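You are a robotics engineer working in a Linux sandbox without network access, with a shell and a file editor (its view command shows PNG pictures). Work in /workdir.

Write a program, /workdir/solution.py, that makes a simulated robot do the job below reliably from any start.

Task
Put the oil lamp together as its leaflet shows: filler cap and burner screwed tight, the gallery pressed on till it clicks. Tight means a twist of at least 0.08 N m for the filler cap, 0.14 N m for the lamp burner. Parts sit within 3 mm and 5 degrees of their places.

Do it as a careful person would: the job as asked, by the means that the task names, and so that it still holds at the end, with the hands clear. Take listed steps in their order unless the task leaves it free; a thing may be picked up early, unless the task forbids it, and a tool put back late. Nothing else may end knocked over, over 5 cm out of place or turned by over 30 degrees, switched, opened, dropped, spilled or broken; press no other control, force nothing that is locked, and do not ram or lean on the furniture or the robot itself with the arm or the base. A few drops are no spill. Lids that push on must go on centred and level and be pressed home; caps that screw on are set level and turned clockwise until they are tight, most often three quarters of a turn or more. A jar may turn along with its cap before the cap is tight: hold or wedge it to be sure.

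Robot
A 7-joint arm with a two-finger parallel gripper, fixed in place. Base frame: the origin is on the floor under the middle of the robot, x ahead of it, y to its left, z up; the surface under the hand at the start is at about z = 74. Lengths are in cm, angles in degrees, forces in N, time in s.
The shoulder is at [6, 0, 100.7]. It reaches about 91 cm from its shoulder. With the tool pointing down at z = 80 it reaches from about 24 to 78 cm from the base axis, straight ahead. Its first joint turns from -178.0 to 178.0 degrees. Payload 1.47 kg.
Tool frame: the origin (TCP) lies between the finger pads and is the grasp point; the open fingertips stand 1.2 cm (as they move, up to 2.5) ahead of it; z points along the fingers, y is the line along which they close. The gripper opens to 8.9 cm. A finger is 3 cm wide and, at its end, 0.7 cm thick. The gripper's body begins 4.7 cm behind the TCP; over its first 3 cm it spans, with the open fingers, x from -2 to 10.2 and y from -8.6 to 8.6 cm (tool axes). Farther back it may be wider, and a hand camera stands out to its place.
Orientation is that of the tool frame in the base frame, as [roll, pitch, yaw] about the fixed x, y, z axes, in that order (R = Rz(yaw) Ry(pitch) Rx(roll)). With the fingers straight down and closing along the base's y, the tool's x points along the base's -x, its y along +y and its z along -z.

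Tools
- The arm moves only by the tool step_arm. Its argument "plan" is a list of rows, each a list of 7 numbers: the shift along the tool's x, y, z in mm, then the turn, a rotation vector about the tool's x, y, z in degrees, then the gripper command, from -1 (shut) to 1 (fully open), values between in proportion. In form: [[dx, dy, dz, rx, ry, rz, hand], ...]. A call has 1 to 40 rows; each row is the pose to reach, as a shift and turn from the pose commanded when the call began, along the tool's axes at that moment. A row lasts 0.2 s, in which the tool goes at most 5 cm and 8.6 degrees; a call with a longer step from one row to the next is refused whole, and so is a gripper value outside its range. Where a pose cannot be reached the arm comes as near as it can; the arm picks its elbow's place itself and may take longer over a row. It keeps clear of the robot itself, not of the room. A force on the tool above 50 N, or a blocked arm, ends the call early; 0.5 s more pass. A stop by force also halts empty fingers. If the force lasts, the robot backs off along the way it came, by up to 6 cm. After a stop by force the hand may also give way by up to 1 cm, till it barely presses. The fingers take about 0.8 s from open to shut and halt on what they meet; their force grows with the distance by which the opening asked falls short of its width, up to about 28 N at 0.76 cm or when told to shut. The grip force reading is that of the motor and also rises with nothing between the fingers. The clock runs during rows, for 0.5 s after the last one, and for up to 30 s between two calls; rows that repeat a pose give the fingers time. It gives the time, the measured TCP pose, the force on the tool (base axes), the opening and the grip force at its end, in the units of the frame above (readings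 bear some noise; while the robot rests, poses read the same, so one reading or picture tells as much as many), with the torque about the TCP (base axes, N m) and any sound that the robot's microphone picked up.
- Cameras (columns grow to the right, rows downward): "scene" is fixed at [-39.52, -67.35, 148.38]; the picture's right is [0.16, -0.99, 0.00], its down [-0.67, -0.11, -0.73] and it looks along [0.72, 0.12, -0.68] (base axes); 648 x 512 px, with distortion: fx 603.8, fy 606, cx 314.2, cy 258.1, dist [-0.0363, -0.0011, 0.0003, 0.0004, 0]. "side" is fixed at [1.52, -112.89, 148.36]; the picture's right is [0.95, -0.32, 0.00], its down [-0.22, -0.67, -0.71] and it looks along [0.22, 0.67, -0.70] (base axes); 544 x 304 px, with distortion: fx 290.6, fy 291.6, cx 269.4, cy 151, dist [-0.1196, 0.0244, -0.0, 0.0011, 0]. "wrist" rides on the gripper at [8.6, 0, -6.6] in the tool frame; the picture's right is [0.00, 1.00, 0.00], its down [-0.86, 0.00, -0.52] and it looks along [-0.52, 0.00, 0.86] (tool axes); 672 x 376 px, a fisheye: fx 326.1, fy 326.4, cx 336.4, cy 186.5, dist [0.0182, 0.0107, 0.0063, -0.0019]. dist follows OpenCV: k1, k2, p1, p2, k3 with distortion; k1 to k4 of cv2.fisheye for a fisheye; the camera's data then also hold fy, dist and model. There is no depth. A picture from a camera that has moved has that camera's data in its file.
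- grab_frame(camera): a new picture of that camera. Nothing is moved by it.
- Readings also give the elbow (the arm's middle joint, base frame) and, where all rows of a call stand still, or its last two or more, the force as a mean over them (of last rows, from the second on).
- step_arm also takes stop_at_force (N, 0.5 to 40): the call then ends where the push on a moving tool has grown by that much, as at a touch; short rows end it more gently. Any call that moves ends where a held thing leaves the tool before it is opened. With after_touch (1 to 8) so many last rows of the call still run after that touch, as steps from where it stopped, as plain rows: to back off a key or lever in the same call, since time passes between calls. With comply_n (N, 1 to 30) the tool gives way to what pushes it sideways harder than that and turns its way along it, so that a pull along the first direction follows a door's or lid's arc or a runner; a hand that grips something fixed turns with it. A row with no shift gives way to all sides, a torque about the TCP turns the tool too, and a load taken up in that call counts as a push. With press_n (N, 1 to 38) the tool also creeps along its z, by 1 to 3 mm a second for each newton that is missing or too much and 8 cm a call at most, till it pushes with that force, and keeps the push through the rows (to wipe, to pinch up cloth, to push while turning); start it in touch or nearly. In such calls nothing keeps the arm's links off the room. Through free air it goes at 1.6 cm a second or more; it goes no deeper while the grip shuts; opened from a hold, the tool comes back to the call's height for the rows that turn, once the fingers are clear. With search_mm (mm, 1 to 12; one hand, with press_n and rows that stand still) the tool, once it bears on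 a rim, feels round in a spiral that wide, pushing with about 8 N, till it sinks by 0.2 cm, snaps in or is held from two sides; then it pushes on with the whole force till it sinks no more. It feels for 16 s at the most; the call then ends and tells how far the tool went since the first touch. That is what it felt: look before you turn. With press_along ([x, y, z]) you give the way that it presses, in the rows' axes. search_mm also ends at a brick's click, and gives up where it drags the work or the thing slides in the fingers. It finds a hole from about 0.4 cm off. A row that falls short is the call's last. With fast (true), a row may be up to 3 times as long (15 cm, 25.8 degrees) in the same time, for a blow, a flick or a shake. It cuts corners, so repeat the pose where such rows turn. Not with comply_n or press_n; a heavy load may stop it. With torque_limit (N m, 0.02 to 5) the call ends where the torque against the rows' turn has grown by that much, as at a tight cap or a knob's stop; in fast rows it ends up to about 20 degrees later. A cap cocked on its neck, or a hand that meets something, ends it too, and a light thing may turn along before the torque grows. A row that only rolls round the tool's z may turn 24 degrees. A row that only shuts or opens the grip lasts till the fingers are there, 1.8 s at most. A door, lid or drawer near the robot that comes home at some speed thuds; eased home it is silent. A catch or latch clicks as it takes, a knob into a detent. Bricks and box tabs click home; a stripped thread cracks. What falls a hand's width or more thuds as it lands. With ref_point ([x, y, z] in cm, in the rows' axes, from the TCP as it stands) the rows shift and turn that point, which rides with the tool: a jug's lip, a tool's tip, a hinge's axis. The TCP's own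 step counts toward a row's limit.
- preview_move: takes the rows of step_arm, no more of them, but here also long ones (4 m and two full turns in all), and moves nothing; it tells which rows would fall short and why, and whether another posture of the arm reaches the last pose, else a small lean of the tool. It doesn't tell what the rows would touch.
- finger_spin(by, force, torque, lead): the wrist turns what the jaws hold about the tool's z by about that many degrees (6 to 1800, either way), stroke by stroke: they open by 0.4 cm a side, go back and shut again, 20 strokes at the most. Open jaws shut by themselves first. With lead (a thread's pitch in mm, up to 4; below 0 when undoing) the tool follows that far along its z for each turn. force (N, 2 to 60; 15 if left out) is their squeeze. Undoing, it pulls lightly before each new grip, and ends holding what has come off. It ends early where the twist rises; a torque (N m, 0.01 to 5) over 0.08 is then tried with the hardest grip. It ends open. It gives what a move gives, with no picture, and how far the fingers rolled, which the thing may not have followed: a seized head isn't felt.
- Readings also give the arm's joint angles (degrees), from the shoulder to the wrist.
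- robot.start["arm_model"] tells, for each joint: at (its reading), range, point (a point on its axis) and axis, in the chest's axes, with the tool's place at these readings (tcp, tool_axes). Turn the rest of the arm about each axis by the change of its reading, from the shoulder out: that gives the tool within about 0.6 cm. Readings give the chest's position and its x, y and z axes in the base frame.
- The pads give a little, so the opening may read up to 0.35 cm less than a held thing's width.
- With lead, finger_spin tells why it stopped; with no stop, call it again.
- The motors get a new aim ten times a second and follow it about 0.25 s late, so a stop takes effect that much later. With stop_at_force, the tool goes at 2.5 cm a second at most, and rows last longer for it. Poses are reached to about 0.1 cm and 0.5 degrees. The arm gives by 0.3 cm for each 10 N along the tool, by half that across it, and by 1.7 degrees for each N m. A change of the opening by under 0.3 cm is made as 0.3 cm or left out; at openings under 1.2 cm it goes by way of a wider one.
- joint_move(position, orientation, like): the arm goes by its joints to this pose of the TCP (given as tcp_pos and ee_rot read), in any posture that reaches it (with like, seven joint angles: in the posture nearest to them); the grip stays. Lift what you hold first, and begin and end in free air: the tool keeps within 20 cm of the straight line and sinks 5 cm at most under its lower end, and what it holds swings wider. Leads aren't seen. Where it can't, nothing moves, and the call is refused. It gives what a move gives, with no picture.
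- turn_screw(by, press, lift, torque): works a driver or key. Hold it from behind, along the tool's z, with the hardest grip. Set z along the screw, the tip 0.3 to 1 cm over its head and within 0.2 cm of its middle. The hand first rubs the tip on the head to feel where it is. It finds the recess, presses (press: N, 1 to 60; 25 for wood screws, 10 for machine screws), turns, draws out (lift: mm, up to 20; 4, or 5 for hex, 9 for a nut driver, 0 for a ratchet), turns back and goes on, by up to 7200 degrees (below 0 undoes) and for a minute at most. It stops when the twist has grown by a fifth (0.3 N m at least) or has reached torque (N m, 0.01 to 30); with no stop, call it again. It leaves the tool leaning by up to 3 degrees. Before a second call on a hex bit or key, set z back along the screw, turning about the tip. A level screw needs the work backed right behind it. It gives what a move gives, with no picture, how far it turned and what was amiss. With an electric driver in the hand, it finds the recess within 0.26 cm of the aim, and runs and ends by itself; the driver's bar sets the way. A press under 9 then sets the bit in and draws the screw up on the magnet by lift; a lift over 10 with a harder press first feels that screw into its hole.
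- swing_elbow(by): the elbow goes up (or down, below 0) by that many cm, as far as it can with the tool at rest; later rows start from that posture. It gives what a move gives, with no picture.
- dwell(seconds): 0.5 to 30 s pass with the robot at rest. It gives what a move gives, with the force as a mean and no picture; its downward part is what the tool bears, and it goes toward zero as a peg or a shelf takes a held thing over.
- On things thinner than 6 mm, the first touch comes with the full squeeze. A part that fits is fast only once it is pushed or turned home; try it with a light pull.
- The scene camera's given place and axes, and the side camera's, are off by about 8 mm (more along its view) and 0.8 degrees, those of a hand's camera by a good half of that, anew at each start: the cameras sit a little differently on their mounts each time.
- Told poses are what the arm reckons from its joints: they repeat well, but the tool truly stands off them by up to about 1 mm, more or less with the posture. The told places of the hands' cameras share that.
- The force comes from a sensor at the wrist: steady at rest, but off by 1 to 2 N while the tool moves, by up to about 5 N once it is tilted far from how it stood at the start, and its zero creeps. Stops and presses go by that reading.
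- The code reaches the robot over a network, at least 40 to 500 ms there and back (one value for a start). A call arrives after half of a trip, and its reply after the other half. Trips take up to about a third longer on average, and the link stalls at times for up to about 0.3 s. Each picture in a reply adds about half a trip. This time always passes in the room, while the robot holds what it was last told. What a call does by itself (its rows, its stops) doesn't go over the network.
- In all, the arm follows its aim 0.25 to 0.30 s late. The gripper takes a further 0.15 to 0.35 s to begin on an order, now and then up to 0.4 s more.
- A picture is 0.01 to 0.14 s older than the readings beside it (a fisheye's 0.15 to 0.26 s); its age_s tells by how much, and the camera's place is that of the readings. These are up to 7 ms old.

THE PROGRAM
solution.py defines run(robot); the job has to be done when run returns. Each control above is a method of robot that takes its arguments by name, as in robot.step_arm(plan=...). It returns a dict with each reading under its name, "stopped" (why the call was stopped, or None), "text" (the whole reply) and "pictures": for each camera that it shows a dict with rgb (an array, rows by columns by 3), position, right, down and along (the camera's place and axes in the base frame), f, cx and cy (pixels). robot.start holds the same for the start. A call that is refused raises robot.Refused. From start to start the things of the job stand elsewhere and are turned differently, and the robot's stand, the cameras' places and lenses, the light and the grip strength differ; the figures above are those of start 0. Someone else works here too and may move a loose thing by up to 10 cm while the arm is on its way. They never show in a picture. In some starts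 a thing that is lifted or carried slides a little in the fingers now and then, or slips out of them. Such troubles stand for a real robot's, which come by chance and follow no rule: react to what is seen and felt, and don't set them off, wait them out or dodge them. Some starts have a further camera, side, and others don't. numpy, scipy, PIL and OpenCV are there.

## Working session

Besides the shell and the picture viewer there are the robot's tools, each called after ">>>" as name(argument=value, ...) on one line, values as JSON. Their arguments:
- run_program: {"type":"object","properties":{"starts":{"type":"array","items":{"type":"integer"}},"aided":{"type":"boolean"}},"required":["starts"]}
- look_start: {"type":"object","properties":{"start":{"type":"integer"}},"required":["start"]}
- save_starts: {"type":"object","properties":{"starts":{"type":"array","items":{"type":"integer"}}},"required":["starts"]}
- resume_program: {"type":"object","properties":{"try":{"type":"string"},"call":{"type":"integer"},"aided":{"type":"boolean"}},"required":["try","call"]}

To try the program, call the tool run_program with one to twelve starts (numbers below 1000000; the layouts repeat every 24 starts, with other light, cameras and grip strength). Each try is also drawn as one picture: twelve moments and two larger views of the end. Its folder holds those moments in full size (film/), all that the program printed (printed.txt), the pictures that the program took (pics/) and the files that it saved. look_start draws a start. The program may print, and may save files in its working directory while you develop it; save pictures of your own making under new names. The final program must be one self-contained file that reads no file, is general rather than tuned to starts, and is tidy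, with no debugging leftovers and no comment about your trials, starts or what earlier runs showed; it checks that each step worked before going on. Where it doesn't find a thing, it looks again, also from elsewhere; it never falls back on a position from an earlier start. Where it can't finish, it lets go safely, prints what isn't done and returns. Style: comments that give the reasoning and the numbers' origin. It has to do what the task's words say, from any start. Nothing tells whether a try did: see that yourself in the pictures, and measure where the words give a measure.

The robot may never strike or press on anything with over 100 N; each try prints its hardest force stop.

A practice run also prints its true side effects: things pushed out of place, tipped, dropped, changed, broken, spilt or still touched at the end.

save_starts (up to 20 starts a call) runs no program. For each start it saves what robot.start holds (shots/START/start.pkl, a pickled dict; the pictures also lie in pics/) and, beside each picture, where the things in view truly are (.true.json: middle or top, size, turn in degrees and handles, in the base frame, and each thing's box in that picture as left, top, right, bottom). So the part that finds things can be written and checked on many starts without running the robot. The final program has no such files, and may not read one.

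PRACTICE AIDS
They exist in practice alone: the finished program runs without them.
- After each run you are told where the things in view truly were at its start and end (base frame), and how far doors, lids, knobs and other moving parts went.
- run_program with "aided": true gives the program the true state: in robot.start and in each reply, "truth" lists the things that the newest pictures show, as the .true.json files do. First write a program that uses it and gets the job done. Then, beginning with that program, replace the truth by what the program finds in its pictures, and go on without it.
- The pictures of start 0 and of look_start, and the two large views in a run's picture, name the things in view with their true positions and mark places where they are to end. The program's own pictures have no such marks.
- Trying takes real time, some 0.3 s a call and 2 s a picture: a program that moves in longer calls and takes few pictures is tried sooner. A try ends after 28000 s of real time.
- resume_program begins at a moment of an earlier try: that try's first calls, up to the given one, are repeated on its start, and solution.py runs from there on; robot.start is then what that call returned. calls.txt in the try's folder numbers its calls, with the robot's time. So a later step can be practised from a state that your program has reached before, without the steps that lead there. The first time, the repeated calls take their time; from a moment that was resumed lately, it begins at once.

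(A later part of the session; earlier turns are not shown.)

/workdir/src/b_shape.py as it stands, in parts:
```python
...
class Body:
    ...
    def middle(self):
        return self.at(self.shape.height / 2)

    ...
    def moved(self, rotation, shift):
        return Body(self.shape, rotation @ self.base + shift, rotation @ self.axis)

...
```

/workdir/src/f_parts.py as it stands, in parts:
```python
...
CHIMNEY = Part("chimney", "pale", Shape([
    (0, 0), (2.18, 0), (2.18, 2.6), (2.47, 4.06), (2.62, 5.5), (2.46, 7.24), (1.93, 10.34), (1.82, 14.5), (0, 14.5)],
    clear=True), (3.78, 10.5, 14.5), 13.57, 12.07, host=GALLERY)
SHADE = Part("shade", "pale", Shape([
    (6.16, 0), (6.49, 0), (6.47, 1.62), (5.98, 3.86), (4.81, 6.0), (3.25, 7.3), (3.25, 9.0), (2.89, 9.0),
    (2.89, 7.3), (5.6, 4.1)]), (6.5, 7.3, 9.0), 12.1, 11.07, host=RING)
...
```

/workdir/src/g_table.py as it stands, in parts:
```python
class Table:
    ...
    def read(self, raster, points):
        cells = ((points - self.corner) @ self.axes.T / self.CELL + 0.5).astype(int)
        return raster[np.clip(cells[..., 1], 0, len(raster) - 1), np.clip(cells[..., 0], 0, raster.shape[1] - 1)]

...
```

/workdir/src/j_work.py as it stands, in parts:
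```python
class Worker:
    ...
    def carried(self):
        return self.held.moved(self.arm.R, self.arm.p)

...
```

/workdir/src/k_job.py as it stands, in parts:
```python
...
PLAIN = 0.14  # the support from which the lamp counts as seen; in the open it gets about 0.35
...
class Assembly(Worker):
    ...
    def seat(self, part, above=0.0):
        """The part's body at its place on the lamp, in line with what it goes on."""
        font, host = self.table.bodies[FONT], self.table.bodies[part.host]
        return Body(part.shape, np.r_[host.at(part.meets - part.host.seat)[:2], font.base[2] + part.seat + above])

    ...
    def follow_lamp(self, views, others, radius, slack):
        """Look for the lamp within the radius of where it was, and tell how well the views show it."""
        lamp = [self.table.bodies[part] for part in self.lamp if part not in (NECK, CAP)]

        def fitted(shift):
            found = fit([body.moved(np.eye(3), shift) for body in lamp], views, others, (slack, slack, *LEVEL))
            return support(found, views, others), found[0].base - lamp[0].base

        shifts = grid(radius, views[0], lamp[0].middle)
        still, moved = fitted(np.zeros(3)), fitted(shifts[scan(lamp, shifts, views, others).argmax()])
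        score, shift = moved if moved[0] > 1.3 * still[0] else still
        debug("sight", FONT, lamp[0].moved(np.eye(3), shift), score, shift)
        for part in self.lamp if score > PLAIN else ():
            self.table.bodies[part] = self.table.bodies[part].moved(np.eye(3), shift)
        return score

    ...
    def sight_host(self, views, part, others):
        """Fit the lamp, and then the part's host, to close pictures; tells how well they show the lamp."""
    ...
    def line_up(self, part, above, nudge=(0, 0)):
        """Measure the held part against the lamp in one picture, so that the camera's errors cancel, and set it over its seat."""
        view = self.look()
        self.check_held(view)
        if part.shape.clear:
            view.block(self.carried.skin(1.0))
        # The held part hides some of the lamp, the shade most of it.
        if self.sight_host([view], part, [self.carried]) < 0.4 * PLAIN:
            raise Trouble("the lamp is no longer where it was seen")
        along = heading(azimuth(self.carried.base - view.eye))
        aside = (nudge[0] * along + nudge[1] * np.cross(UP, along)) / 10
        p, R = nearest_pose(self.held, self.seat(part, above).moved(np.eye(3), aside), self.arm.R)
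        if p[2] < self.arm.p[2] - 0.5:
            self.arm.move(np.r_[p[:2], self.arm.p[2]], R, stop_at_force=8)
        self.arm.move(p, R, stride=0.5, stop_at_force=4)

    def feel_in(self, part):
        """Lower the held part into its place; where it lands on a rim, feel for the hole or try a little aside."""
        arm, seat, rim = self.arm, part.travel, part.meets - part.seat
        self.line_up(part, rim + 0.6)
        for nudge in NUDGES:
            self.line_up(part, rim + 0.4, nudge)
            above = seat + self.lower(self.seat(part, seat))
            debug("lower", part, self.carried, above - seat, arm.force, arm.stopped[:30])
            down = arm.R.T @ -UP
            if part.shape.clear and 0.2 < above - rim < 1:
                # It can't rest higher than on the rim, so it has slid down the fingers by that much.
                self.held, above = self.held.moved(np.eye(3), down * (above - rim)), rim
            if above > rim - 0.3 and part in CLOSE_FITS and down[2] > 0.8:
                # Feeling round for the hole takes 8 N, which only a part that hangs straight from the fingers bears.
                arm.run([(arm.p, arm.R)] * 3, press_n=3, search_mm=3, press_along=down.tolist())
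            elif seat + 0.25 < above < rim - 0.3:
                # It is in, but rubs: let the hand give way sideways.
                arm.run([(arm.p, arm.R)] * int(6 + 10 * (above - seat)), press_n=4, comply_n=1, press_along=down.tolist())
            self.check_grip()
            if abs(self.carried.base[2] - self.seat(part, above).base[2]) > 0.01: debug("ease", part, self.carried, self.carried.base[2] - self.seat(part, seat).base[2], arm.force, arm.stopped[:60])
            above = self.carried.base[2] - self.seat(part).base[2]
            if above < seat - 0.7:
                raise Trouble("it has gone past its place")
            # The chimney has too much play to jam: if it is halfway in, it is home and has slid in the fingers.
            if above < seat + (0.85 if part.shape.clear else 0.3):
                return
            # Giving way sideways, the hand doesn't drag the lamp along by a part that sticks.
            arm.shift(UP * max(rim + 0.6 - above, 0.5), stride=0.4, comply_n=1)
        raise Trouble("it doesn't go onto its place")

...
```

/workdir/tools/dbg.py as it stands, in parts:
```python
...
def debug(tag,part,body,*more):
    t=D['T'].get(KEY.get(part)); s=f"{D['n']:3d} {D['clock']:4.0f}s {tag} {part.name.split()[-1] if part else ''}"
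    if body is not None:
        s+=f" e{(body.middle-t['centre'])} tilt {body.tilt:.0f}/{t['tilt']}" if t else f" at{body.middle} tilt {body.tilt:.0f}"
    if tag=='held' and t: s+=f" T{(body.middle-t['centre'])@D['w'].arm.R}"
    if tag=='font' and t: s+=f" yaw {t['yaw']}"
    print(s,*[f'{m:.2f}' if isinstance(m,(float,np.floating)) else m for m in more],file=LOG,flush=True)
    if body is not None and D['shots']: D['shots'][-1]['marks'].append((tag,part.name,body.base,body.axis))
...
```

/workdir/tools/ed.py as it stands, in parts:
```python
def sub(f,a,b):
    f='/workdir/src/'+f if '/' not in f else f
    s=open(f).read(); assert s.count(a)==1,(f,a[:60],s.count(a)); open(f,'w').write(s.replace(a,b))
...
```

```bash
cd /workdir; cat src/h_find.py src/i_plan.py; cat tools/dbg.py tools/build.py tools/tr.py tools/lg.sh
```

```text
def best_views(views, point, others, count):
    """The nearest views that have the point in plain sight, but for what is right at it."""
    others = [body for body in others if body.distance(point) > 1]
    good = [v for v in views if v.shows(v.project(point), 12) and not v.hidden(point[None], others)[0]]
    return sorted(good, key=lambda v: v.pixel_size(point))[:count]


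def resting(shape, tilt, yaw, place):
    """The shape, tilted toward the heading `yaw`, with its middle over `place` and its lowest point at that height."""
    axis = turn(heading(yaw + 90), tilt) @ UP
    low = (shape.outline[:, 1] * axis[2] - shape.outline[:, 0] * np.hypot(*axis[:2])).min()
    return Body(shape, place - axis * [1, 1, 0] * shape.height / 2 - UP * low, axis)


def glass_support(body, views, others):
    """Glass has faint edges all round, where a chance match has one strong line: its weakest quarter counts most."""
    totals, counts = np.zeros(4), np.full(4, 5.0)
    for view in views:
        points, pixels, normals = view.outline(body, others)
        offsets = points - body.middle
        quarter = 2 * (offsets @ body.axis > 0) + (offsets @ np.cross(body.axis, body.middle - view.eye) > 0)
        totals += np.bincount(quarter, np.minimum(view.agreement(pixels, normals), 0.35), 4)
        counts += np.bincount(quarter, minlength=4)
    return np.sort(totals / counts) @ [0.6, 0.4, 0.2, 0]


def likeness(part, body, views, others):
    """How surely the views show the part as this body, by its edges and its colour."""
    looks, points = [0.0], body.skin(part.shape.bound / 3)
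    for view in views:
        pixels = view.project(points)
        material = view.materials[part.material] + part.shape.clear * view.materials["green"]
        looks += list(sample(material, pixels[view.shows(pixels) & ~view.hidden(points, others)]))
    if part.shape.clear:
        return glass_support(body, views, others) * min(1, np.mean(looks) / 0.5) ** 2
    # Hollows, glints and mirrored things take up to two thirds of a part.
    return support([body], views, others) * min(1, np.mean(looks) / 0.33)


def open_end_down(cap, views):
    """The cap, turned end for end if its darker end isn't the open one: its outline hardly tells them apart."""
    def darkness(body):
        rim, hole = (placed(spun(np.tile([r, 0.0], (12, 1)), np.arange(12) * np.pi / 6), body.base, body.frame)
                     for r in (0.93, 0.4))
        return sum(np.log(sample(v.image[..., 0], v.project(rim)).mean() / sample(v.image[..., 0], v.project(hole)).mean()) - 0.08
                   for v in views if angle(v.eye - body.base, -body.axis) < 68)

    return max(cap, cap.flipped(), key=darkness)


def possible(body, others, table):
    """What would stick in a leaflet or another part, or hang beyond the table's edge, is a chance match."""
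    # The chimney is drawn solid, and only on the lamp does one part stand inside another.
    sticks = nearest(body.skin(0.7), [other for other in others if not other.shape.clear]) < -0.5
    nested = body.middle[2] < TABLE + 8 and any(np.linalg.norm(body.middle - other.middle) < 1.2 for other in others)
    return not sticks and not nested and table.headroom(body.middle[None]) > -1 and table.read(table.top, body.middle)


def refine(part, body, views, table, reaches=(3, 2, 2)):
    """The body fitted to the views, with its likeness."""
    others = table.others(part)
    views = best_views(views, body.middle, others, 6)
    # One view doesn't tell height from distance, so it only touches up what is known.
    aside, up, swivel = (1, 1, 20) if len(views) > 1 else (0.1, 0.005, 1.5)
    body = fit([body], views, others, (aside, aside, up, swivel, swivel), reaches=reaches)[0]
    if part is CAP and len(views) > 1:
        body = open_end_down(body, views)
    level, yaw, low = table.level_under(body), azimuth(body.axis), body.skin(1.0)[:, 2].min()
    levels = [level] if level else [height for height in (TABLE, TABLE + 1) if abs(height - low) < 0.7]
    # Near a board's edge it may lean or rest. The free fit of a small part easily follows chance edges, so that counts less.
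    found = [] if level else [(0.85 if levels and part.shape.bound < 3 else 1, body)]
    tilt = min(part.shape.rests, key=lambda rest: abs(rest - body.tilt))
    axes, slack = np.c_[UP, heading(yaw + 90), heading(yaw)], (0.005, aside, aside, swivel, 1 if tilt % 180 else 0.01)
    for level in levels:
        found.append((1, fit([resting(part.shape, tilt, yaw, np.r_[body.middle[:2], level])], views, others, slack, axes, reaches)[0]))
    return max(((weight * possible(body, others, table) * likeness(part, body, views, others), body) for weight, body in found), key=first)


def grid(radius, view, point, levels=(0,)):
    """Level shifts up to the radius, fine enough not to step over an edge that the view shows at the point."""
    ticks = np.linspace(-radius, radius, 2 * int(radius / view.pixel_size(point) / 2.5) + 3)
    return np.stack(np.meshgrid(ticks, ticks, levels), -1).reshape(-1, 3)


def slide(body, shifts, views, others):
    """The body at the best of the shifts, with its score."""
    scores = scan([body], shifts, views, others)
    return scores.max(), body.moved(np.eye(3), shifts[scores.argmax()])


def search(part, places, radius, tilts, views, table, levels=(0, 0.5, 1)):
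    """The likeliest body of the part, with its likeness: near any of the places, at any of the tilts and levels."""
    shape, others, found = part.shape, table.others(part), {tilt: [] for tilt in tilts}
    for x, y in {tuple(place[:2]) for place in places}:
        place = np.array([x, y, TABLE + levels[0]])
        seen_by = best_views(views, place + UP * 2, others, 4)
        for tilt in tilts if len(seen_by) > 1 else ():
            shifts = grid(radius, seen_by[-1], place, np.subtract(levels, levels[0]))
            for yaw in np.linspace(0, 360, int(np.sin(np.radians(tilt)) * (16 + 3 * shape.bound)) + 1, endpoint=False):
                found[tilt].append(slide(resting(shape, tilt, yaw, place), shifts, seen_by, others))
    # Squat outlines match more easily by chance, so each tilt has its own best ones fitted.
    starts = [body for entries in found.values() for _, body in sorted(entries, key=first)[-max(3, 8 // len(tilts)):]]
    return max((refine(part, body, views, table) for body in starts), key=first, default=(0.0, None))


def colour_places(part, views, table):
    """Where on the open ground the part's colour suggests that it stands, and where that it lies, the likeliest first."""
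    shape, ground = part.shape, table.open_ground(0, part)
    high, low = (table.votes(views, TABLE + height, part.material) * ground
                 for height in (1 + 0.7 * shape.height, 0.5 + min(shape.radius, shape.height / 2)))
    return (table.peaks(np.maximum(high, low), shape.covers, shape.radius + 1.6),
            table.peaks(low, lambda radii: radii < 0.8 * shape.bound, 1.5 * shape.bound + 1))


def detect(part, views, table):
    """The likeliest body of the part on the open ground, with its likeness. Its colour tells where to try its outline."""
    shape, (standing, lying) = part.shape, colour_places(part, views, table)
    radius = 0.6 + 0.3 * shape.bound
    # Glass takes on the colour of what is behind it, so for it the ground is gone over tile by tile.
    tiles = table.points[::15, ::15][table.open_ground(0, part)[::15, ::15]]
    best = search(part, *((tiles, 3.0) if shape.clear else (standing[:12], radius)), {0}, views, table, (0, 1))
    if best[0] < 1.8 * part.faint or shape.bound < 3:
        best = max(best, search(part, [*standing[:3], *lying[:6]], radius, part.tilts, views, table), key=first)
    return best


def detect_font(views, table):
    """The font's body, under one of the largest patches of brass at the height of its belly."""
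    places = table.peaks(table.votes(views, TABLE + 6, "brass"), FONT.shape.covers, 12)[:3] + UP * TABLE
    found = [slide(Body(FONT.shape, place), grid(4, views[0], place), best_views(views, place + UP * 7, (), 5), ())[1]
             for place in places]
    return max(found, key=lambda body: likeness(FONT, body, views, ()), default=None)


def neck_toward(font, point):
    return Body(NECK.shape, font.at(NECK.seat) + NECK_OFFSET * heading(azimuth(point - font.base)))


def detect_neck(font, views):
    """The filler neck's body: a stub somewhere on a circle round the font's axis, bare or under the cap."""
    stubs = [Body(part.shape, font.at(part.seat + part.travel / 2) + NECK_OFFSET * heading(yaw))
             for part in (NECK, CAP) for yaw in np.arange(0, 360, 2.5)]
    views = best_views(views, font.at(15), (), 6)
    stub = max(stubs, key=lambda body: support([body], views, [font]))
    stub = fit([stub], views, [font], (0.2, 0.2, 0.02 if stub.shape is NECK.shape else 0.2, 0.01, 0.01), reaches=(2, 2))[0]
    debug("neck", None, None, stub.shape is NECK.shape, support([stub], views, [font]))
    return neck_toward(font, stub.base)


def track_held(body, R, view, others):
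    """The held body as the view shows it. It may have swivelled between the pads or slid down them, but not across."""
    down = unit(R[:, 1] * R[2, 1] - UP)
    axes = np.c_[np.cross(R[:, 1], down), R[:, 1], down]

    def fitted(start, slack):
        found = fit([start], [view], others, slack, axes, (4, 3, 2, 2))[0]
        return support([found], [view], others), found

    score, still = fitted(body, (0.2, 0.06, 0.01, 1.5, 4))
    if body.shape.clear:
        # Any rim seen through the glass would pass for its own, so a slide is left to be felt.
        return score, still
    shifts = np.stack(np.meshgrid([-0.2, 0, 0.2], 0, np.arange(0, 1.6, 0.1)), -1).reshape(-1, 3) @ axes.T
    swivels = [turn(R[:, 1], degrees) for degrees in range(-28, 29, 4)]
    found = [slide(body.moved(swivel, body.middle - swivel @ body.middle), shifts, [view], others) for swivel in swivels]
    slid = max((fitted(start, (0.01, 0.06, 0.2, 1.5, 5)) for _, start in sorted(found, key=first)[-3:]), key=first)
    # The camera looks at it aslant, so a slide down and a shift sideways look much alike. Only the slide can be large.
    plausible = np.linalg.norm(still.middle - body.middle) < 0.22
    return slid if slid[0] > (1.3 if plausible else 0.95) * score else (score, still)


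YAWS = np.arange(0, 360, 15)
BACK_OFF = 5.0  # cm along the fingers from which the hand looks at a part before it closes in
LIFT = 4.0


def jaws(part):
    """The opening with which the fingers come to a part and leave it."""
    return min(part.grip[0] + (2.4 if part is SHADE else 1.3), FULL_OPENING)


@lru_cache
def holds(part):
    """Ways to hold the part, best first: a cost, the fingers' pitch against its axis, and its body in the tool frame."""
    width, low, high = part.grip
    tip, wall, anchor = fingertip(width), np.linspace(low, high, 41)[:, None], max((low + high) / 2, high - 1)
    # The ring is too wide for the jaws, so they pinch its rim.
    asides = (6.77, -6.77) if part is RING else (0,)
    way_in = np.concatenate([hand_points(width + 0.7)] + [hand_points(jaws(part)) - UP * back for back in (1.5, 3, BACK_OFF)])
    found = []
    for pitch, x, y, depth in product(range(-150, 151, 10), np.arange(-3, 4) * 0.4, asides, (0, 0.2, 0.4, 0.6, 0.8, 1.1, 1.7)):
        axis = aim(0, pitch).T @ UP
        held = Body(part.shape, np.array([x, y, tip - depth]) - axis * anchor, axis)
        # The pads touch it along a line, which counts for less where it runs close to their edges.
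        across, _, along = held.at(wall).T
        bite = np.mean(np.clip(np.minimum((1.5 - np.abs(across)) / 0.3, (tip - along) / 0.6), 0, 1)) * (high - low)
        if bite > 0.3 and nearest(way_in, [held]) > 0.12:
            # At a pitch below zero the camera is under the hand, where it sees less of the lamp.
            found.append((1.2 / bite + 0.2 * x * x + (pitch / (50 if pitch > 0 else 35)) ** 2, pitch, held))
    return sorted(found, key=first)


def tool_poses(held, body, yaws):
    """Tool poses that make `held` of the tool frame into `body`, turned by each of the yaws about its axis."""
    level, closing = heading(azimuth(body.axis) + 90), unit(np.array([0, 1, 0]) - held.axis * held.axis[1])
    R = np.c_[body.axis, level, np.cross(body.axis, level)] @ np.c_[held.axis, closing, np.cross(held.axis, closing)].T
    R = Rotation.from_rotvec(np.radians(yaws)[:, None] * body.axis).as_matrix() @ R
    return body.base - R @ held.base, R


def nearest_pose(held, body, R):
    """The tool pose nearest to the axes R that makes `held` into `body`."""
    R = swing(R @ held.axis, body.axis) @ R
    return body.base - R @ held.base, R


def roomy_poses(table, part, held, body, rise, margin=0.15):
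    """Tool poses for the part as `body` from which the hand can back off and rise, each with a cost for its risks."""
    p, R = tool_poses(held, body, YAWS)
    hand = hand_points(jaws(part))
    tips = np.r_[hand[hand[:, 2] > hand[:, 2].max() - 0.1], finger_corners(part.grip[0])]
    keep = (R[:, 2, 2] < -0.2 - margin / 3) & (table.clearance(placed(tips, p, R), part) > margin)
    p, R = p[keep], R[keep]
    way_back = p[:, None] - np.linspace(0, BACK_OFF, 4)[:, None] * R[:, None, :, 2]
    way_up = p[:, None] + np.linspace(0, rise, 4)[1:, None] * UP
    points = placed(hand, np.concatenate([way_back, way_up], 1), R[:, None])
    room = nearest(points, table.others(part)).min(1)
    keep = np.minimum(room, table.headroom(points).min(1)) > margin
    risks = 0.7 * np.maximum(2 - room, 0) ** 2
    # What has gone wrong once is tried with the fingers turned another way.
    for at, axes in table.balks:
        risks += 2.5 * (np.linalg.norm((p - at)[:, :2], axis=1) < BACK_OFF + 1) * (np.abs(R[:, :, 1] @ axes[:, 1]) > 0.85)
    return p[keep], R[keep], risks[keep]


def easiest(arm, p, R, risks, rise):
    """The cost and the pose of the one that is easiest to reach, back off from and rise from."""
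    if not len(p):
        return np.inf, None, None
    costs = risks + arm.postures(np.r_[p, p - BACK_OFF * R[:, :, 2], p + rise * UP], np.r_[R, R, R])[1].reshape(3, -1).max(0)
    return costs.min(), p[costs.argmin()], R[costs.argmin()]


def plan_carry(arm, table, part, lift, targets, rise):
    """The easiest way to bring the part to one of the targets: its hold, the tool's axes for taking it, the target."""
    best, tried, body = (np.inf, None), Counter(), table.bodies[part]
    ends = (body, body.flipped()) if part.reversible else (body,)
    for cost, pitch, held in holds(part):
        # Holds of one pitch are much alike to the arm, so two of each are enough.
        if cost > best[0] or tried[pitch] >= 2:
            continue
        takes = [np.concatenate(rows) for rows in zip(*(roomy_poses(table, part, held, end, lift) for end in ends))]
        puts = [roomy_poses(table, part, held, target, rise) for target in targets if len(takes[0])]
        if any(len(put[0]) for put in puts):
            tried[pitch] += 1
            take_cost, _, R = easiest(arm, *takes, lift)
            for target, put in zip(targets, puts) if cost + take_cost < best[0] else ():
                best = min(best, (cost + take_cost + easiest(arm, *put, rise)[0], (held, R, target)), key=first)
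    return best[1]


def plan_route(arm, table, points, part, p, R):
    """Poses and postures that lead to (p, R) with room for the points of the tool frame, or None.

    The straight way by the joints is tried first, then ever higher ones.
    """
    def stop(p, R, level):
        # High up the arm doesn't reach so far out.
        places = np.r_[p[:2], level] - np.array([0, 4, 8, 14])[:, None] * heading(arm.bearing(p))
        postures, costs = arm.postures(places, [R] * 4)
        best = (costs + np.arange(4)).argmin()
        return [(places[best], R, postures[best])] if level > p[2] + 1 and np.isfinite(costs[best]) else []

    (goal, cost), tight = arm.postures(p, R), []
    for level in (0, 86, 93, 100, 107, 114, 121) if np.isfinite(cost[0]) else ():
        stops = stop(arm.p, arm.R, level) + stop(p, R, level) + [(p, R, goal[0])]
        postures = [arm.q] + [posture for _, _, posture in stops]
        way = np.concatenate([np.linspace(a, b, int(np.abs(b - a).max() / 2) + 3) for a, b in zip(postures, postures[1:])])
        at, axes = arm.forward(way)[:2]
        room = table.clearance(placed(points, at, axes), part)
        # Close to either end the way may be as tight as that end is. Else it is to have 2.5 cm, at a pinch 1 cm.
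        ends = np.minimum(*(room[k] - 0.25 + 0.15 * np.linalg.norm(at - at[k], axis=1) for k in (0, -1)))
        lack = np.maximum(np.minimum(ends, 2.5) - room, 0).sum()
        if lack == 0:
            return stops
        if (room >= np.minimum(ends, 1)).all():
            tight.append((lack, stops))
    return min(tight, key=first, default=(0, None))[1]
import pickle,time,traceback
np.set_printoptions(precision=2,suppress=True,linewidth=200)
KEY={FONT:'lamp font',CAP:'filler cap',WICK:'tube wick',BURNER:'lamp burner',RING:'shade ring',GALLERY:'chimney gallery',SPREADER:'flame spreader',CHIMNEY:'lamp chimney',SHADE:'lamp shade',COVER:'dust cover'}
D=dict(T={},clock=0,n=0,shots=[],t0=time.time(),w=None)
LOG=open('log.txt','w'); _print=print
def print(*a,file=None,**k):
    _print(*a,file=LOG,flush=True)
    pass
def debug(tag,part,body,*more):
    t=D['T'].get(KEY.get(part)); s=f"{D['n']:3d} {D['clock']:4.0f}s {tag} {part.name.split()[-1] if part else ''}"
    if body is not None:
        s+=f" e{(body.middle-t['centre'])} tilt {body.tilt:.0f}/{t['tilt']}" if t else f" at{body.middle} tilt {body.tilt:.0f}"
    if tag=='held' and t: s+=f" T{(body.middle-t['centre'])@D['w'].arm.R}"
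    if tag=='font' and t: s+=f" yaw {t['yaw']}"
    print(s,*[f'{m:.2f}' if isinstance(m,(float,np.floating)) else m for m in more],file=LOG,flush=True)
    if body is not None and D['shots']: D['shots'][-1]['marks'].append((tag,part.name,body.base,body.axis))
class Spy:
    def __init__(s,robot): s.r=robot; s.start=robot.start; s.Refused=robot.Refused; s.note(robot.start)
    def note(s,d):
        D['T'].update({t['name']:t for t in d.get('truth') or []}); D['clock']=d.get('clock',D['clock'])
        if d.get('heard'): print('      heard',d['heard'])
    def __getattr__(s,name):
        def call(**k):
            d=getattr(s.r,name)(**k); D['n']+=1; s.note(d)
            if name=='grab_frame':
                a=D['w'].arm; D['shots'].append(dict(n=D['n'],pic=d['pictures'][k['camera']],p=a.p,R=a.R,w=a.width,truth={t['name']:t for t in d.get('truth') or []},marks=[],bodies={p.name:(b.base,b.axis) for p,b in D['w'].table.bodies.items()}))
            if name=='joint_move' and (np.abs(np.array(d['joint angles'])-k['like']).max()>15 or d['stopped']): print('      jm',np.array(k['like']),np.array(d['joint angles']),d['stopped'])
            if name=='step_arm' and d['stopped'] and 'stop_at_force' not in k and 'torque_limit' not in k and 'search_mm' not in k: print('      stopped',D['n'],d['stopped'][:150])
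            return d
        return call
_init=Worker.__init__
def init(s,robot): D['w']=s; _init(s,robot)
Worker.__init__=init
_run=run
def run(robot):
    try: _run(Spy(robot))
    except Exception: print(traceback.format_exc()[-700:])
    pickle.dump(dict(shots=D['shots'],mount=D['w'].mount,heights=D['w'].table.heights.astype(np.float16),sides=D['w'].table.sides.astype(np.float16),top=D['w'].table.top,bare=D['w'].table.bare,corner=D['w'].table.corner,axes=D['w'].table.axes),open('log.pkl','wb'))
    print('END',D['n'],'calls',len(D['shots']),'pics',round(time.time()-D['t0']),'s real',round(time.process_time()),'cpu')
import glob,sys
s=''.join(open(f).read() for f in sorted(glob.glob('/workdir/src/[a-y]_*.py')))
for f in sys.argv[1:]: s+='\n'+open(f).read()
open('/workdir/solution.py','w').write(s)
compile(s,'solution.py','exec')
# tr.py run-prefix [context] : trouble lines of each log, with the lines before them
import sys,glob,re
n=int(sys.argv[2]) if len(sys.argv)>2 else 1
for f in sorted(glob.glob(f'/workdir/runs/{sys.argv[1]}*/log.txt')):
    L=[re.sub(r' +',' ',l.strip()).replace('[ ','[').replace(' ]',']') for l in open(f)]; L=[l for l in L if not re.match(r'\d+ \d+s (host|sight|inch|detect|font|neck)',l)]; L=[l for i,l in enumerate(L) if not (l.startswith('stopped') and 'press gallery' in L[i-1]) and not l.startswith('jm ')]
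    print('==',f.split('/')[-2],L[-1][4:]); last=-1
    for i,l in enumerate(L[:-1]):
        if not re.match(r'\d+ \d+s ',l) and l not in('heard snap','[]','The lamp is together.'):
            for j in range(max(i-n,last+1),i+1):
                if L[j]!='heard snap': print('  ',L[j][:125])
            last=i
#!/bin/bash
# lg.sh run [from-call] [to-call] : the log without routine lines
awk -v a=${2:-0} -v b=${3:-9999} '{ if ($1+0>0) n=$1+0; if (n>=a && n<=b) print }' /workdir/runs/$1/log.txt | grep -v -E "${X:-detect|sight|host}" | sed -E 's/ +/ /g; s/stopped in row ([0-9]+): the/r\1/; s/\[ /[/g; s/ \]/]/g' | cut -c1-${W:-150}
```

```bash
cd /workdir; X=detect tools/lg.sh 035_start105 485 520; for r in 035_start101 035_start96 035_start113 035_start114; do echo $r; grep -B3 "lower shade" runs/$r/log.txt | grep -E "sight|host" | cut -c1-150; done; grep -h -B3 -A1 "gone past" runs/03[45]*/log.txt | cut -c1-160
```

```text
487 927s hover shade e[-0.05 -0.01 -0.] tilt 0/0 0.45
490 935s grip shade 6.48
492 936s held shade e[-0.01 0.05 -0.02] tilt 0/0 T[-0.03 -0.05 -0.01] 0.33 [-0.02 -0.01 -0.03] 0.37
497 946s held shade e[0.03 0.06 -0.05] tilt 0/0 T[-0.04 -0.06 0.04] 0.36 [0.01 -0.01 0.02] 0.14
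497 946s sight font e[0. 0.01 -0.03] tilt 0/0 0.26 [0.04 -0.01 0.]
497 946s host ring e[-0.01 -0.03 0.01] tilt 0/0 0.37 [0.02 -0.01 0.]
500 956s held shade e[-0.06 -0.02 0.01] tilt 0/0 T[-0.01 0.04 -0.05] 0.29 [-0.02 0.01 -0.03] 0.37
500 956s sight font e[0.38 -0. -0.03] tilt 0/0 0.14 [0.38 -0.01 -0.]
500 956s host ring e[0.39 -0.04 0.01] tilt 0/0 0.12 [0.02 0. 0.]
502 960s lower shade e[-0.13 0.02 -0.02] tilt 0/1 0.91 [0. 1.9 -0.1] r5 force on
504 961s held shade e[-0.01 -0.05 0.02] tilt 0/1 T[0.02 0.05 -0.01] 0.28 [0.01 0. 0.02] 0.35
504 961s sight font e[0.37 -0. -0.03] tilt 0/0 0.12 [-0.01 0. 0.]
506 965s lower shade e[-0.09 0.05 -0.02] tilt 0/1 0.91 [0.2 2. -1.5] r4 force on
508 966s held shade e[-0.08 0.03 -0.05] tilt 0/1 T[-0.09 -0.01 -0.05] 0.28 [0.01 -0.01 0.01] 0.11
508 966s sight font e[0.36 -0.01 -0.03] tilt 0/0 0.13 [-0.02 -0.01 0.]
510 970s lower shade e[-0.05 -0. 0.03] tilt 0/1 0.97 [0. 1.9 -0.9] r4 force on
512 972s held shade e[0. 0. -0.03] tilt 0/1 T[-0.02 -0. 0.02] 0.27 [-0.01 -0.02 -0.01] 0.13
512 972s sight font e[0.36 -0. -0.03] tilt 0/0 0.13 [-0.02 0. -0.]
514 975s lower shade e[-0.01 0.03 0.02] tilt 0/1 0.96 [0.4 1.8 -0.5] r4 force on
516 977s held shade e[-0.01 0.05 -0.04] tilt 0/1 T[-0.04 -0.04 -0.] 0.30 [0.02 0.02 0.03] 0.13
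516 977s sight font e[0.38 -0.02 -0.03] tilt 0/0 0.12 [-0.01 -0.02 -0.]
518 980s lower shade e[-0. -0.02 -0.03] tilt 0/1 0.90 [0.3 2. -1.5] r4 force on
520 982s held shade e[0.01 -0.01 0.02] tilt 0/1 T[0.02 0.01 -0.] 0.29 [-0.01 0.01 -0.01] 0.16
520 982s sight font e[0.37 -0.01 -0.03] tilt 0/0 0.12 [-0.01 -0.01 -0.]
035_start101
661 1074s sight font e[ 0.08 -0.02 -0.03] tilt 0/0 0.15 [-0.05  0.01 -0.  ]
661 1074s host ring e[0.02 0.08 0.01] tilt 0/0 0.17 [ 0.02 -0.01 -0.  ]
035_start96
375  683s sight font e[ 0.09 -0.06 -0.03] tilt 0/0 0.14 [-0.04  0.06 -0.  ]
375  683s host ring e[ 0.09 -0.11  0.01] tilt 0/0 0.06 [ 0.  0. -0.]
379  687s sight font e[ 0.08 -0.06 -0.03] tilt 0/0 0.12 [-0.01  0.   -0.  ]
035_start113
374  793s host ring e[ 0.09 -0.    0.01] tilt 0/0 0.35 [0.03 0.02 0.  ]
377  803s sight font e[ 0.05 -0.06 -0.03] tilt 0/0 0.09 [-0.03 -0.    0.  ]
381  808s sight font e[ 0.04 -0.06 -0.03] tilt 0/0 0.09 [-0.05  0.01  0.  ]
035_start114
516 1153s host ring e[0.01 0.02 0.01] tilt 0/0 0.36 [ 0.01 -0.02  0.  ]
519 1163s sight font e[ 0.03  0.07 -0.03] tilt 0/0 0.10 [ 0.01 -0.01  0.  ]
401  642s host burner e[ 0.03 -0.05  0.  ] tilt 0/0 0.24 [-0. -0. -0.]
403  646s lower ring e[-0.16  0.05 -0.35] tilt 0/2 2.54 [-0.2  0.3 -0.9] stopped in row 6: the force on
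404  653s ease ring e[-0.15  0.07 -1.03] tilt 1/7 -0.74 [-0.1  1.6  2.6] 
shade ring: it has gone past its place
407  658s held ring e[-0.11 -0.03 -0.24] tilt 1/1 T[-0.11  0.03  0.24] 0.19 [-0.    0.08 -0.  ] 0.86
```

```bash
cd /workdir; cat > /tmp/e.py <<'EOF'
exec(open('/workdir/tools/ed.py').read())
f='k_job.py'
sub(f,'''        # The held part hides some of the lamp, the shade most of it.
        if self.sight_host([view], part, [self.carried]) < 0.4 * PLAIN:
''','''        # The held part hides some of the lamp. Once the shade is down over the chimney, too little is left to go by.
        covered = part is SHADE and self.carried.base[2] < self.table.bodies[CHIMNEY].middle[2]
        if not covered and self.sight_host([view], part, [self.carried]) < 0.4 * PLAIN:
''')
sub(f,'''moved if moved[0] > 1.3 * still[0] else still
        debug("sight"''','''moved if moved[0] > 1.3 * max(still[0], PLAIN) else still
        debug("sight"''')
sub(f,'''            if above < seat - 0.7:
''','''            # Held off its axis, as the ring is, it tips in the fingers by some degrees when it bears on its seat.
            if above < seat - 0.7 - 0.1 * np.linalg.norm((self.carried.base - arm.p)[:2]):
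''')
EOF
cat tools/ed.py; python3 /tmp/e.py && python3 tools/build.py tools/dbg.py && echo ok
```

```text
def sub(f,a,b):
    f='/workdir/src/'+f if '/' not in f else f
    s=open(f).read(); assert s.count(a)==1,(f,a[:60],s.count(a)); open(f,'w').write(s.replace(a,b))
def between(f,a,b,new):
    f='/workdir/src/'+f; s=open(f).read(); i=s.index(a); j=s.index(b,i+1) if b else len(s); open(f,'w').write(s[:i]+new+s[j:])
ok
```

>>> run_program(starts=[142,125,124,128,129,120,143,138,127,131,134,137], aided=true)

```text
start 142: the program ran to its end; ended at 964 s after 425 calls; force stops 0; side effects: none; picture: runs/037_start142/film.png
truly, at the start (base frame, cm): lamp font middle [68.7, -4.3, 80.8], turned 65.0 degrees; tube wick middle [58.2, 21.5, 77.0], turned 4.0 degrees; shade ring middle [63.0, 33.8, 75.9], turned 151.0 degrees; flame spreader middle [73.0, 14.9, 76.7], turned -66.0 degrees; lamp chimney middle [57.6, -41.1, 82.2], turned 58.0 degrees; lamp shade middle [71.6, -35.8, 79.5], turned 70.0 degrees; dust cover middle [53.2, -28.4, 76.4], turned 36.0 degrees; filler cap middle [48.7, 20.1, 74.9], turned -130.0 degrees; lamp burner middle [56.6, 12.5, 77.3], turned -90.0 degrees; chimney gallery middle [65.6, 11.1, 76.5], turned -90.0 degrees; shade board middle [64.0, -29.6, 74.5], turned -96.0 degrees
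truly, at the end (base frame, cm): lamp font middle [68.6, -4.3, 80.8], turned 67.0 degrees; tube wick middle [68.7, -4.3, 85.8], turned -20.0 degrees; shade ring middle [68.6, -4.2, 85.1], turned 119.0 degrees; flame spreader middle [68.7, -4.3, 87.7], turned -101.0 degrees; lamp chimney middle [68.7, -4.3, 93.3], turned 47.0 degrees; lamp shade middle [68.7, -4.2, 89.5], turned 98.0 degrees; dust cover middle [68.8, -4.3, 101.2], turned 71.0 degrees; lamp burner middle [68.6, -4.3, 85.0], turned -93.0 degrees; chimney gallery middle [68.6, -4.3, 86.1], turned -74.0 degrees; burner board middle [65.1, 19.6, 75.3], turned -90.0 degrees

start 125: the program ran to its end; ended at 749 s after 446 calls; force stops 0; side effects: none; picture: runs/037_start125/film.png
truly, at the start (base frame, cm): lamp font middle [68.4, -5.4, 80.8], turned -62.0 degrees; tube wick middle [54.3, 29.2, 77.0], turned 96.0 degrees; shade ring middle [70.8, 25.0, 75.9], turned -90.0 degrees; flame spreader middle [60.9, 20.8, 76.7], turned 91.0 degrees; lamp chimney middle [55.3, -29.6, 82.2], turned -163.0 degrees; lamp shade middle [51.0, -44.3, 79.1], turned 135.0 degrees; dust cover middle [67.9, -39.1, 76.4], turned -40.0 degrees; filler cap middle [76.5, 12.6, 75.9], turned 137.0 degrees; lamp burner middle [52.1, 14.4, 77.1], turned -63.0 degrees; chimney gallery middle [66.8, 13.8, 76.5], turned -13.0 degrees; burner board middle [66.3, 19.5, 75.3], turned -90.0 degrees
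truly, at the end (base frame, cm): lamp font middle [68.4, -5.4, 80.8], turned -62.0 degrees; tube wick middle [68.5, -5.4, 85.8], turned 106.0 degrees; shade ring middle [68.4, -5.4, 85.1], turned -113.0 degrees; flame spreader middle [68.5, -5.4, 87.7], turned 53.0 degrees; lamp chimney middle [68.5, -5.3, 93.3], turned -174.0 degrees; lamp shade middle [68.4, -5.3, 89.6], turned 170.0 degrees; dust cover middle [68.5, -5.3, 101.2], turned -3.0 degrees; filler cap middle [70.6, -9.5, 83.1], turned 29.0 degrees; lamp burner middle [68.4, -5.4, 85.0], turned -30.0 degrees; chimney gallery middle [68.4, -5.4, 86.1], turned -27.0 degrees

start 124: the program ran to its end; ended at 746 s after 404 calls; force stops 0; side effects: none; picture: runs/037_start124/film.png
truly, at the start (base frame, cm): lamp font middle [39.6, -51.0, 80.8], turned -47.0 degrees; tube wick middle [59.3, -29.9, 77.0], turned 53.0 degrees; shade ring middle [74.2, -33.5, 75.9], turned -104.0 degrees; flame spreader middle [60.2, -43.6, 75.8], turned -10.0 degrees; lamp chimney middle [20.3, -61.5, 82.2], turned 38.0 degrees; lamp shade middle [27.5, -78.0, 79.5], turned -133.0 degrees; dust cover middle [16.2, -68.2, 76.4], turned -36.0 degrees; filler cap middle [58.9, -21.4, 75.9], turned -42.0 degrees; lamp burner middle [51.6, -34.0, 77.3], turned -137.0 degrees; chimney gallery middle [58.0, -38.6, 76.5], turned -129.0 degrees
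truly, at the end (base frame, cm): lamp font middle [39.7, -50.9, 80.8], turned -46.0 degrees; tube wick middle [39.7, -50.9, 85.8], turned 13.0 degrees; shade ring middle [39.6, -51.0, 85.1], turned 154.0 degrees; flame spreader middle [39.7, -50.9, 87.7], turned 60.0 degrees; lamp chimney middle [20.3, -61.5, 82.2], turned 38.0 degrees; lamp shade middle [27.5, -78.0, 79.5], turned -133.0 degrees; dust cover middle [16.2, -68.2, 76.4], turned -36.0 degrees; filler cap middle [42.9, -54.3, 83.1], turned -63.0 degrees; lamp burner middle [39.7, -50.9, 85.0], turned -156.0 degrees; chimney gallery middle [39.7, -50.9, 86.1], turned -131.0 degrees; burner board middle [62.5, -35.3, 75.3], turned -137.0 degrees; shade board middle [24.3, -72.9, 74.5], turned -126.0 degrees; treat puzzle leaflet middle [82.7, -54.3, 87.3], turned -135.0 degrees; oil lamp leaflet middle [47.3, -89.7, 87.3], turned -135.0 degrees

start 128: the program ran to its end; ended at 716 s after 426 calls; force stops 0; side effects: none; picture: runs/037_start128/film.png
truly, at the start (base frame, cm): lamp font middle [56.2, 43.1, 80.8], turned 33.0 degrees; tube wick middle [19.4, 60.8, 77.0], turned -71.0 degrees; shade ring middle [35.4, 64.9, 75.9], turned -52.0 degrees; flame spreader middle [44.8, 58.5, 76.7], turned 90.0 degrees; lamp chimney middle [73.1, 8.1, 82.2], turned -79.0 degrees; lamp shade middle [75.5, 31.8, 79.5], turned -69.0 degrees; dust cover middle [62.3, 17.5, 76.4], turned 63.0 degrees; filler cap middle [25.1, 61.6, 75.9], turned 175.0 degrees; lamp burner middle [29.5, 49.9, 77.3], turned 51.0 degrees; chimney gallery middle [40.5, 53.6, 76.5], turned 152.0 degrees; burner board middle [35.2, 57.8, 75.3], turned -52.0 degrees
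truly, at the end (base frame, cm): lamp font middle [53.6, 40.9, 80.8], turned 33.0 degrees; tube wick middle [53.6, 40.9, 85.8], turned -98.0 degrees; shade ring middle [53.5, 40.9, 85.1], turned -94.0 degrees; flame spreader middle [53.5, 40.9, 87.7], turned 75.0 degrees; lamp chimney middle [53.5, 40.8, 93.3], turned -85.0 degrees; lamp shade middle [53.5, 40.9, 89.6], turned -45.0 degrees; dust cover middle [53.6, 40.9, 101.2], turned 99.0 degrees; filler cap middle [57.5, 43.4, 83.1], turned -167.0 degrees; lamp burner middle [53.6, 40.9, 85.0], turned 35.0 degrees; chimney gallery middle [53.6, 40.9, 86.1], turned 145.0 degrees

start 129: the program ran to its end; ended at 1096 s after 577 calls; force stops 0; side effects: none; picture: runs/037_start129/film.png
truly, at the start (base frame, cm): lamp font middle [69.1, -15.1, 80.8], turned 6.0 degrees; tube wick middle [57.8, 9.1, 77.0], turned 145.0 degrees; shade ring middle [67.7, 23.5, 75.9], turned -16.0 degrees; flame spreader middle [56.1, 23.4, 75.8], turned 6.0 degrees; lamp chimney middle [59.6, -53.0, 82.2], turned -119.0 degrees; lamp shade middle [70.5, -34.0, 79.5], turned -173.0 degrees; dust cover middle [51.6, -39.9, 76.4], turned 99.0 degrees; filler cap middle [76.7, 6.8, 75.9], turned 117.0 degrees; lamp burner middle [56.5, 0.2, 77.3], turned -171.0 degrees; chimney gallery middle [53.3, 17.3, 76.5], turned -39.0 degrees
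truly, at the end (base frame, cm): lamp font middle [69.1, -15.1, 80.8], turned 6.0 degrees; tube wick middle [69.1, -15.1, 85.8], turned 122.0 degrees; shade ring middle [69.2, -15.1, 85.1], turned -94.0 degrees; flame spreader middle [69.2, -15.1, 87.7], turned 161.0 degrees; lamp chimney middle [69.2, -15.1, 93.3], turned -94.0 degrees; lamp shade middle [69.3, -15.0, 89.5], turned -173.0 degrees; dust cover middle [69.3, -15.1, 101.2], turned 120.0 degrees; filler cap middle [73.8, -14.6, 83.1], turned 88.0 degrees; lamp burner middle [69.1, -15.1, 85.0], turned 178.0 degrees; chimney gallery middle [69.1, -15.1, 86.1], turned -87.0 degrees; burner board middle [64.7, 9.4, 75.3], turned -93.0 degrees

start 120: the program ran to its end; ended at 714 s after 412 calls; force stops 0; side effects: none; picture: runs/037_start120/film.png
truly, at the start (base frame, cm): lamp font middle [40.2, -46.8, 80.8], turned -34.0 degrees; tube wick middle [45.9, -22.8, 75.1], turned -125.0 degrees; shade ring middle [68.7, -25.3, 75.9], turned -124.0 degrees; flame spreader middle [65.4, -36.7, 76.7], turned -100.0 degrees; lamp chimney middle [5.1, -50.5, 76.5], turned 70.0 degrees; lamp shade middle [26.5, -74.7, 79.5], turned -84.0 degrees; dust cover middle [24.2, -56.3, 76.4], turned -75.0 degrees; filler cap middle [62.5, -16.0, 75.9], turned 90.0 degrees; lamp burner middle [52.4, -29.9, 77.3], turned 43.0 degrees; chimney gallery middle [57.6, -34.7, 76.5], turned -124.0 degrees; shade board middle [24.4, -66.8, 74.5], turned -135.0 degrees
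truly, at the end (base frame, cm): lamp font middle [40.3, -46.8, 80.8], turned -33.0 degrees; tube wick middle [40.3, -46.8, 85.8], turned 180.0 degrees; shade ring middle [40.4, -46.8, 85.1], turned -152.0 degrees; flame spreader middle [40.3, -46.9, 87.7], turned -118.0 degrees; lamp chimney middle [40.3, -46.8, 93.3], turned 142.0 degrees; lamp shade middle [40.4, -46.8, 89.6], turned -158.0 degrees; dust cover middle [40.4, -46.8, 101.2], turned -58.0 degrees; lamp burner middle [40.3, -46.8, 85.0], turned 28.0 degrees; chimney gallery middle [40.3, -46.8, 86.1], turned -152.0 degrees

start 143: the program ran to its end; ended at 707 s after 381 calls; force stops 0; side effects: none; picture: runs/037_start143/film.png
truly, at the start (base frame, cm): lamp font middle [68.9, -16.2, 80.8], turned -119.0 degrees; tube wick middle [49.8, 3.1, 75.2], turned -84.0 degrees; shade ring middle [64.3, 24.2, 75.9], turned 106.0 degrees; flame spreader middle [56.3, 8.1, 76.7], turned -153.0 degrees; lamp chimney middle [54.9, -52.8, 82.2], turned -141.0 degrees; lamp shade middle [72.0, -48.2, 79.5], turned -154.0 degrees; dust cover middle [56.9, -35.3, 76.4], turned -170.0 degrees; filler cap middle [63.5, 11.0, 75.9], turned 25.0 degrees; lamp burner middle [73.3, 11.9, 77.3], turned 161.0 degrees; chimney gallery middle [66.0, 3.9, 76.5], turned -84.0 degrees
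truly, at the end (base frame, cm): lamp font middle [68.9, -16.3, 80.8], turned -119.0 degrees; tube wick middle [68.9, -16.3, 85.8], turned -89.0 degrees; shade ring middle [68.8, -16.3, 85.1], turned 69.0 degrees; flame spreader middle [68.9, -16.3, 87.7], turned 177.0 degrees; lamp chimney middle [68.8, -16.3, 93.3], turned -111.0 degrees; lamp shade middle [68.9, -16.2, 89.5], turned -127.0 degrees; dust cover middle [68.8, -16.3, 101.2], turned -150.0 degrees; filler cap middle [66.6, -20.4, 83.1], turned 75.0 degrees; lamp burner middle [68.9, -16.3, 85.0], turned 128.0 degrees; chimney gallery middle [68.9, -16.3, 86.1], turned -99.0 degrees

start 138: the program ran to its end; ended at 927 s after 505 calls; force stops 0; side effects: none; picture: runs/037_start138/film.png
truly, at the start (base frame, cm): lamp font middle [43.9, -59.5, 80.8], turned 136.0 degrees; tube wick middle [58.0, -22.6, 77.0], turned 114.0 degrees; shade ring middle [68.5, -32.7, 75.9], turned 110.0 degrees; flame spreader middle [60.1, -48.1, 76.7], turned -6.0 degrees; lamp chimney middle [5.9, -67.3, 82.2], turned -159.0 degrees; lamp shade middle [18.1, -79.0, 79.5], turned -26.0 degrees; dust cover middle [11.7, -61.6, 76.4], turned 40.0 degrees; filler cap middle [52.4, -15.7, 74.9], turned -120.0 degrees; lamp burner middle [40.7, -30.4, 77.1], turned 79.0 degrees; chimney gallery middle [50.6, -41.3, 76.5], turned -135.0 degrees; burner board middle [56.2, -35.0, 75.3], turned -135.0 degrees; treat puzzle leaflet middle [75.6, -54.3, 87.3], turned -135.0 degrees
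truly, at the end (base frame, cm): lamp font middle [42.0, -56.7, 80.8], turned 135.0 degrees; tube wick middle [42.0, -56.6, 85.8], turned 73.0 degrees; shade ring middle [42.1, -56.7, 85.1], turned 99.0 degrees; flame spreader middle [42.0, -56.6, 87.7], turned -15.0 degrees; lamp chimney middle [42.0, -56.6, 93.3], turned -134.0 degrees; lamp shade middle [42.1, -56.6, 89.5], turned -1.0 degrees; dust cover middle [42.0, -56.7, 101.2], turned 62.0 degrees; lamp burner middle [42.0, -56.7, 85.0], turned -26.0 degrees; chimney gallery middle [42.0, -56.7, 86.1], turned -148.0 degrees; burner board middle [56.2, -35.0, 75.3], turned -135.0 degrees

start 127: the program ran to its end; ended at 714 s after 441 calls; force stops 0; side effects: none; picture: runs/037_start127/film.png
truly, at the start (base frame, cm): lamp font middle [32.9, -51.0, 80.8], turned 128.0 degrees; tube wick middle [49.0, -25.6, 77.0], turned -39.0 degrees; shade ring middle [67.0, -32.7, 75.9], turned -20.0 degrees; flame spreader middle [55.1, -25.9, 76.7], turned -90.0 degrees; lamp chimney middle [1.6, -76.4, 82.2], turned 71.0 degrees; lamp shade middle [29.0, -72.7, 79.5], turned 159.0 degrees; dust cover middle [11.9, -59.2, 75.9], turned -65.0 degrees; filler cap middle [50.3, -34.8, 75.9], turned 85.0 degrees; lamp burner middle [42.6, -30.4, 77.1], turned -88.0 degrees; chimney gallery middle [52.3, -44.9, 76.5], turned 101.0 degrees; shade board middle [17.4, -73.9, 74.5], turned -135.0 degrees
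truly, at the end (base frame, cm): lamp font middle [32.8, -50.9, 80.8], turned 128.0 degrees; tube wick middle [32.8, -50.8, 85.8], turned -67.0 degrees; shade ring middle [32.8, -50.9, 85.1], turned -61.0 degrees; flame spreader middle [32.8, -50.9, 87.7], turned -124.0 degrees; lamp chimney middle [32.8, -50.8, 93.3], turned 102.0 degrees; lamp shade middle [32.8, -50.9, 89.5], turned 64.0 degrees; dust cover middle [32.8, -50.9, 101.2], turned 8.0 degrees; lamp burner middle [32.8, -50.9, 85.0], turned -132.0 degrees; chimney gallery middle [32.8, -50.9, 86.1], turned 89.0 degrees; burner board middle [54.4, -38.3, 75.3], turned -134.0 degrees

start 131: the program ran to its end; ended at 754 s after 435 calls; force stops 0; side effects: none; picture: runs/037_start131/film.png
truly, at the start (base frame, cm): lamp font middle [70.6, -3.9, 80.8], turned 60.0 degrees; tube wick middle [57.0, 33.9, 77.0], turned 49.0 degrees; shade ring middle [69.4, 33.4, 75.9], turned -17.0 degrees; flame spreader middle [58.7, 13.2, 76.7], turned 123.0 degrees; lamp chimney middle [72.3, -34.4, 82.2], turned -60.0 degrees; lamp shade middle [69.2, -21.6, 79.5], turned 166.0 degrees; dust cover middle [51.6, -28.4, 75.9], turned -60.0 degrees; filler cap middle [64.8, 18.9, 75.9], turned 174.0 degrees; lamp burner middle [50.5, 13.1, 77.1], turned -142.0 degrees; chimney gallery middle [65.0, 11.5, 76.5], turned -90.0 degrees
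truly, at the end (base frame, cm): lamp font middle [70.6, -3.9, 80.8], turned 60.0 degrees; tube wick middle [70.7, -3.9, 85.8], turned 8.0 degrees; shade ring middle [70.6, -3.9, 85.1], turned -60.0 degrees; flame spreader middle [70.7, -3.9, 87.7], turned 105.0 degrees; lamp chimney middle [70.6, -3.8, 93.3], turned -31.0 degrees; lamp shade middle [70.7, -3.9, 89.6], turned 179.0 degrees; dust cover middle [70.7, -3.8, 101.2], turned 90.0 degrees; lamp burner middle [70.6, -3.9, 85.0], turned -68.0 degrees; chimney gallery middle [70.6, -3.9, 86.1], turned -91.0 degrees; burner board middle [64.5, 20.0, 75.3], turned -90.0 degrees

start 134: the program ran to its end; ended at 756 s after 418 calls; force stops 0; side effects: none; picture: runs/037_start134/film.png
truly, at the start (base frame, cm): lamp font middle [67.9, -15.2, 80.8], turned 115.0 degrees; tube wick middle [56.2, 9.5, 77.0], turned 121.0 degrees; shade ring middle [71.3, 17.5, 75.9], turned -106.0 degrees; flame spreader middle [55.8, 23.4, 75.9], turned -177.0 degrees; lamp chimney middle [56.5, -40.3, 82.2], turned -103.0 degrees; lamp shade middle [70.7, -42.8, 79.5], turned 143.0 degrees; dust cover middle [50.7, -50.0, 75.9], turned -91.0 degrees; filler cap middle [53.8, 17.2, 75.9], turned 132.0 degrees; lamp burner middle [55.1, 0.8, 77.3], turned -123.0 degrees; chimney gallery middle [65.0, 1.5, 76.5], turned -90.0 degrees
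truly, at the end (base frame, cm): lamp font middle [67.8, -15.2, 80.8], turned 114.0 degrees; tube wick middle [67.9, -15.2, 85.8], turned 89.0 degrees; shade ring middle [67.9, -15.2, 85.1], turned -139.0 degrees; flame spreader middle [67.9, -15.2, 87.7], turned 173.0 degrees; lamp chimney middle [67.9, -15.2, 93.3], turned -74.0 degrees; lamp shade middle [67.9, -15.3, 89.6], turned 157.0 degrees; dust cover middle [67.9, -15.3, 101.2], turned 22.0 degrees; lamp burner middle [67.8, -15.2, 85.0], turned -137.0 degrees; chimney gallery middle [67.8, -15.2, 86.1], turned -107.0 degrees; burner board middle [64.5, 10.0, 75.3], turned -90.0 degrees

start 137: the program ran to its end; ended at 884 s after 531 calls; force stops 0; side effects: none; picture: runs/037_start137/film.png
truly, at the start (base frame, cm): lamp font middle [64.4, -6.0, 80.8], turned -99.0 degrees; tube wick middle [52.8, 22.4, 77.0], turned -94.0 degrees; shade ring middle [70.1, 23.9, 75.9], turned 110.0 degrees; flame spreader middle [69.9, 12.1, 76.7], turned 102.0 degrees; lamp chimney middle [62.1, -43.1, 82.2], turned -3.0 degrees; lamp shade middle [71.9, -31.1, 79.5], turned -114.0 degrees; dust cover middle [52.4, -37.1, 76.4], turned -150.0 degrees; filler cap middle [50.8, 35.7, 75.1], turned -157.0 degrees; lamp burner middle [54.4, 12.7, 77.3], turned -95.0 degrees; chimney gallery middle [63.3, 10.4, 76.5], turned -95.0 degrees; burner board middle [63.4, 19.0, 75.3], turned -95.0 degrees; shade board middle [63.0, -33.7, 74.5], turned -109.0 degrees
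truly, at the end (base frame, cm): lamp font middle [64.4, -6.0, 80.8], turned -99.0 degrees; tube wick middle [64.4, -6.1, 85.8], turned -116.0 degrees; shade ring middle [64.5, -6.1, 85.1], turned 85.0 degrees; flame spreader middle [64.4, -6.1, 87.7], turned 168.0 degrees; lamp chimney middle [64.5, -6.1, 93.3], turned 33.0 degrees; lamp shade middle [64.5, -6.1, 89.6], turned -85.0 degrees; dust cover middle [64.5, -6.2, 101.2], turned -112.0 degrees; filler cap middle [63.7, -10.7, 83.1], turned 141.0 degrees; lamp burner middle [64.4, -6.0, 85.0], turned -124.0 degrees; chimney gallery middle [64.4, -6.0, 86.1], turned -84.0 degrees; burner board middle [63.4, 19.0, 75.3], turned -95.0 degrees
```

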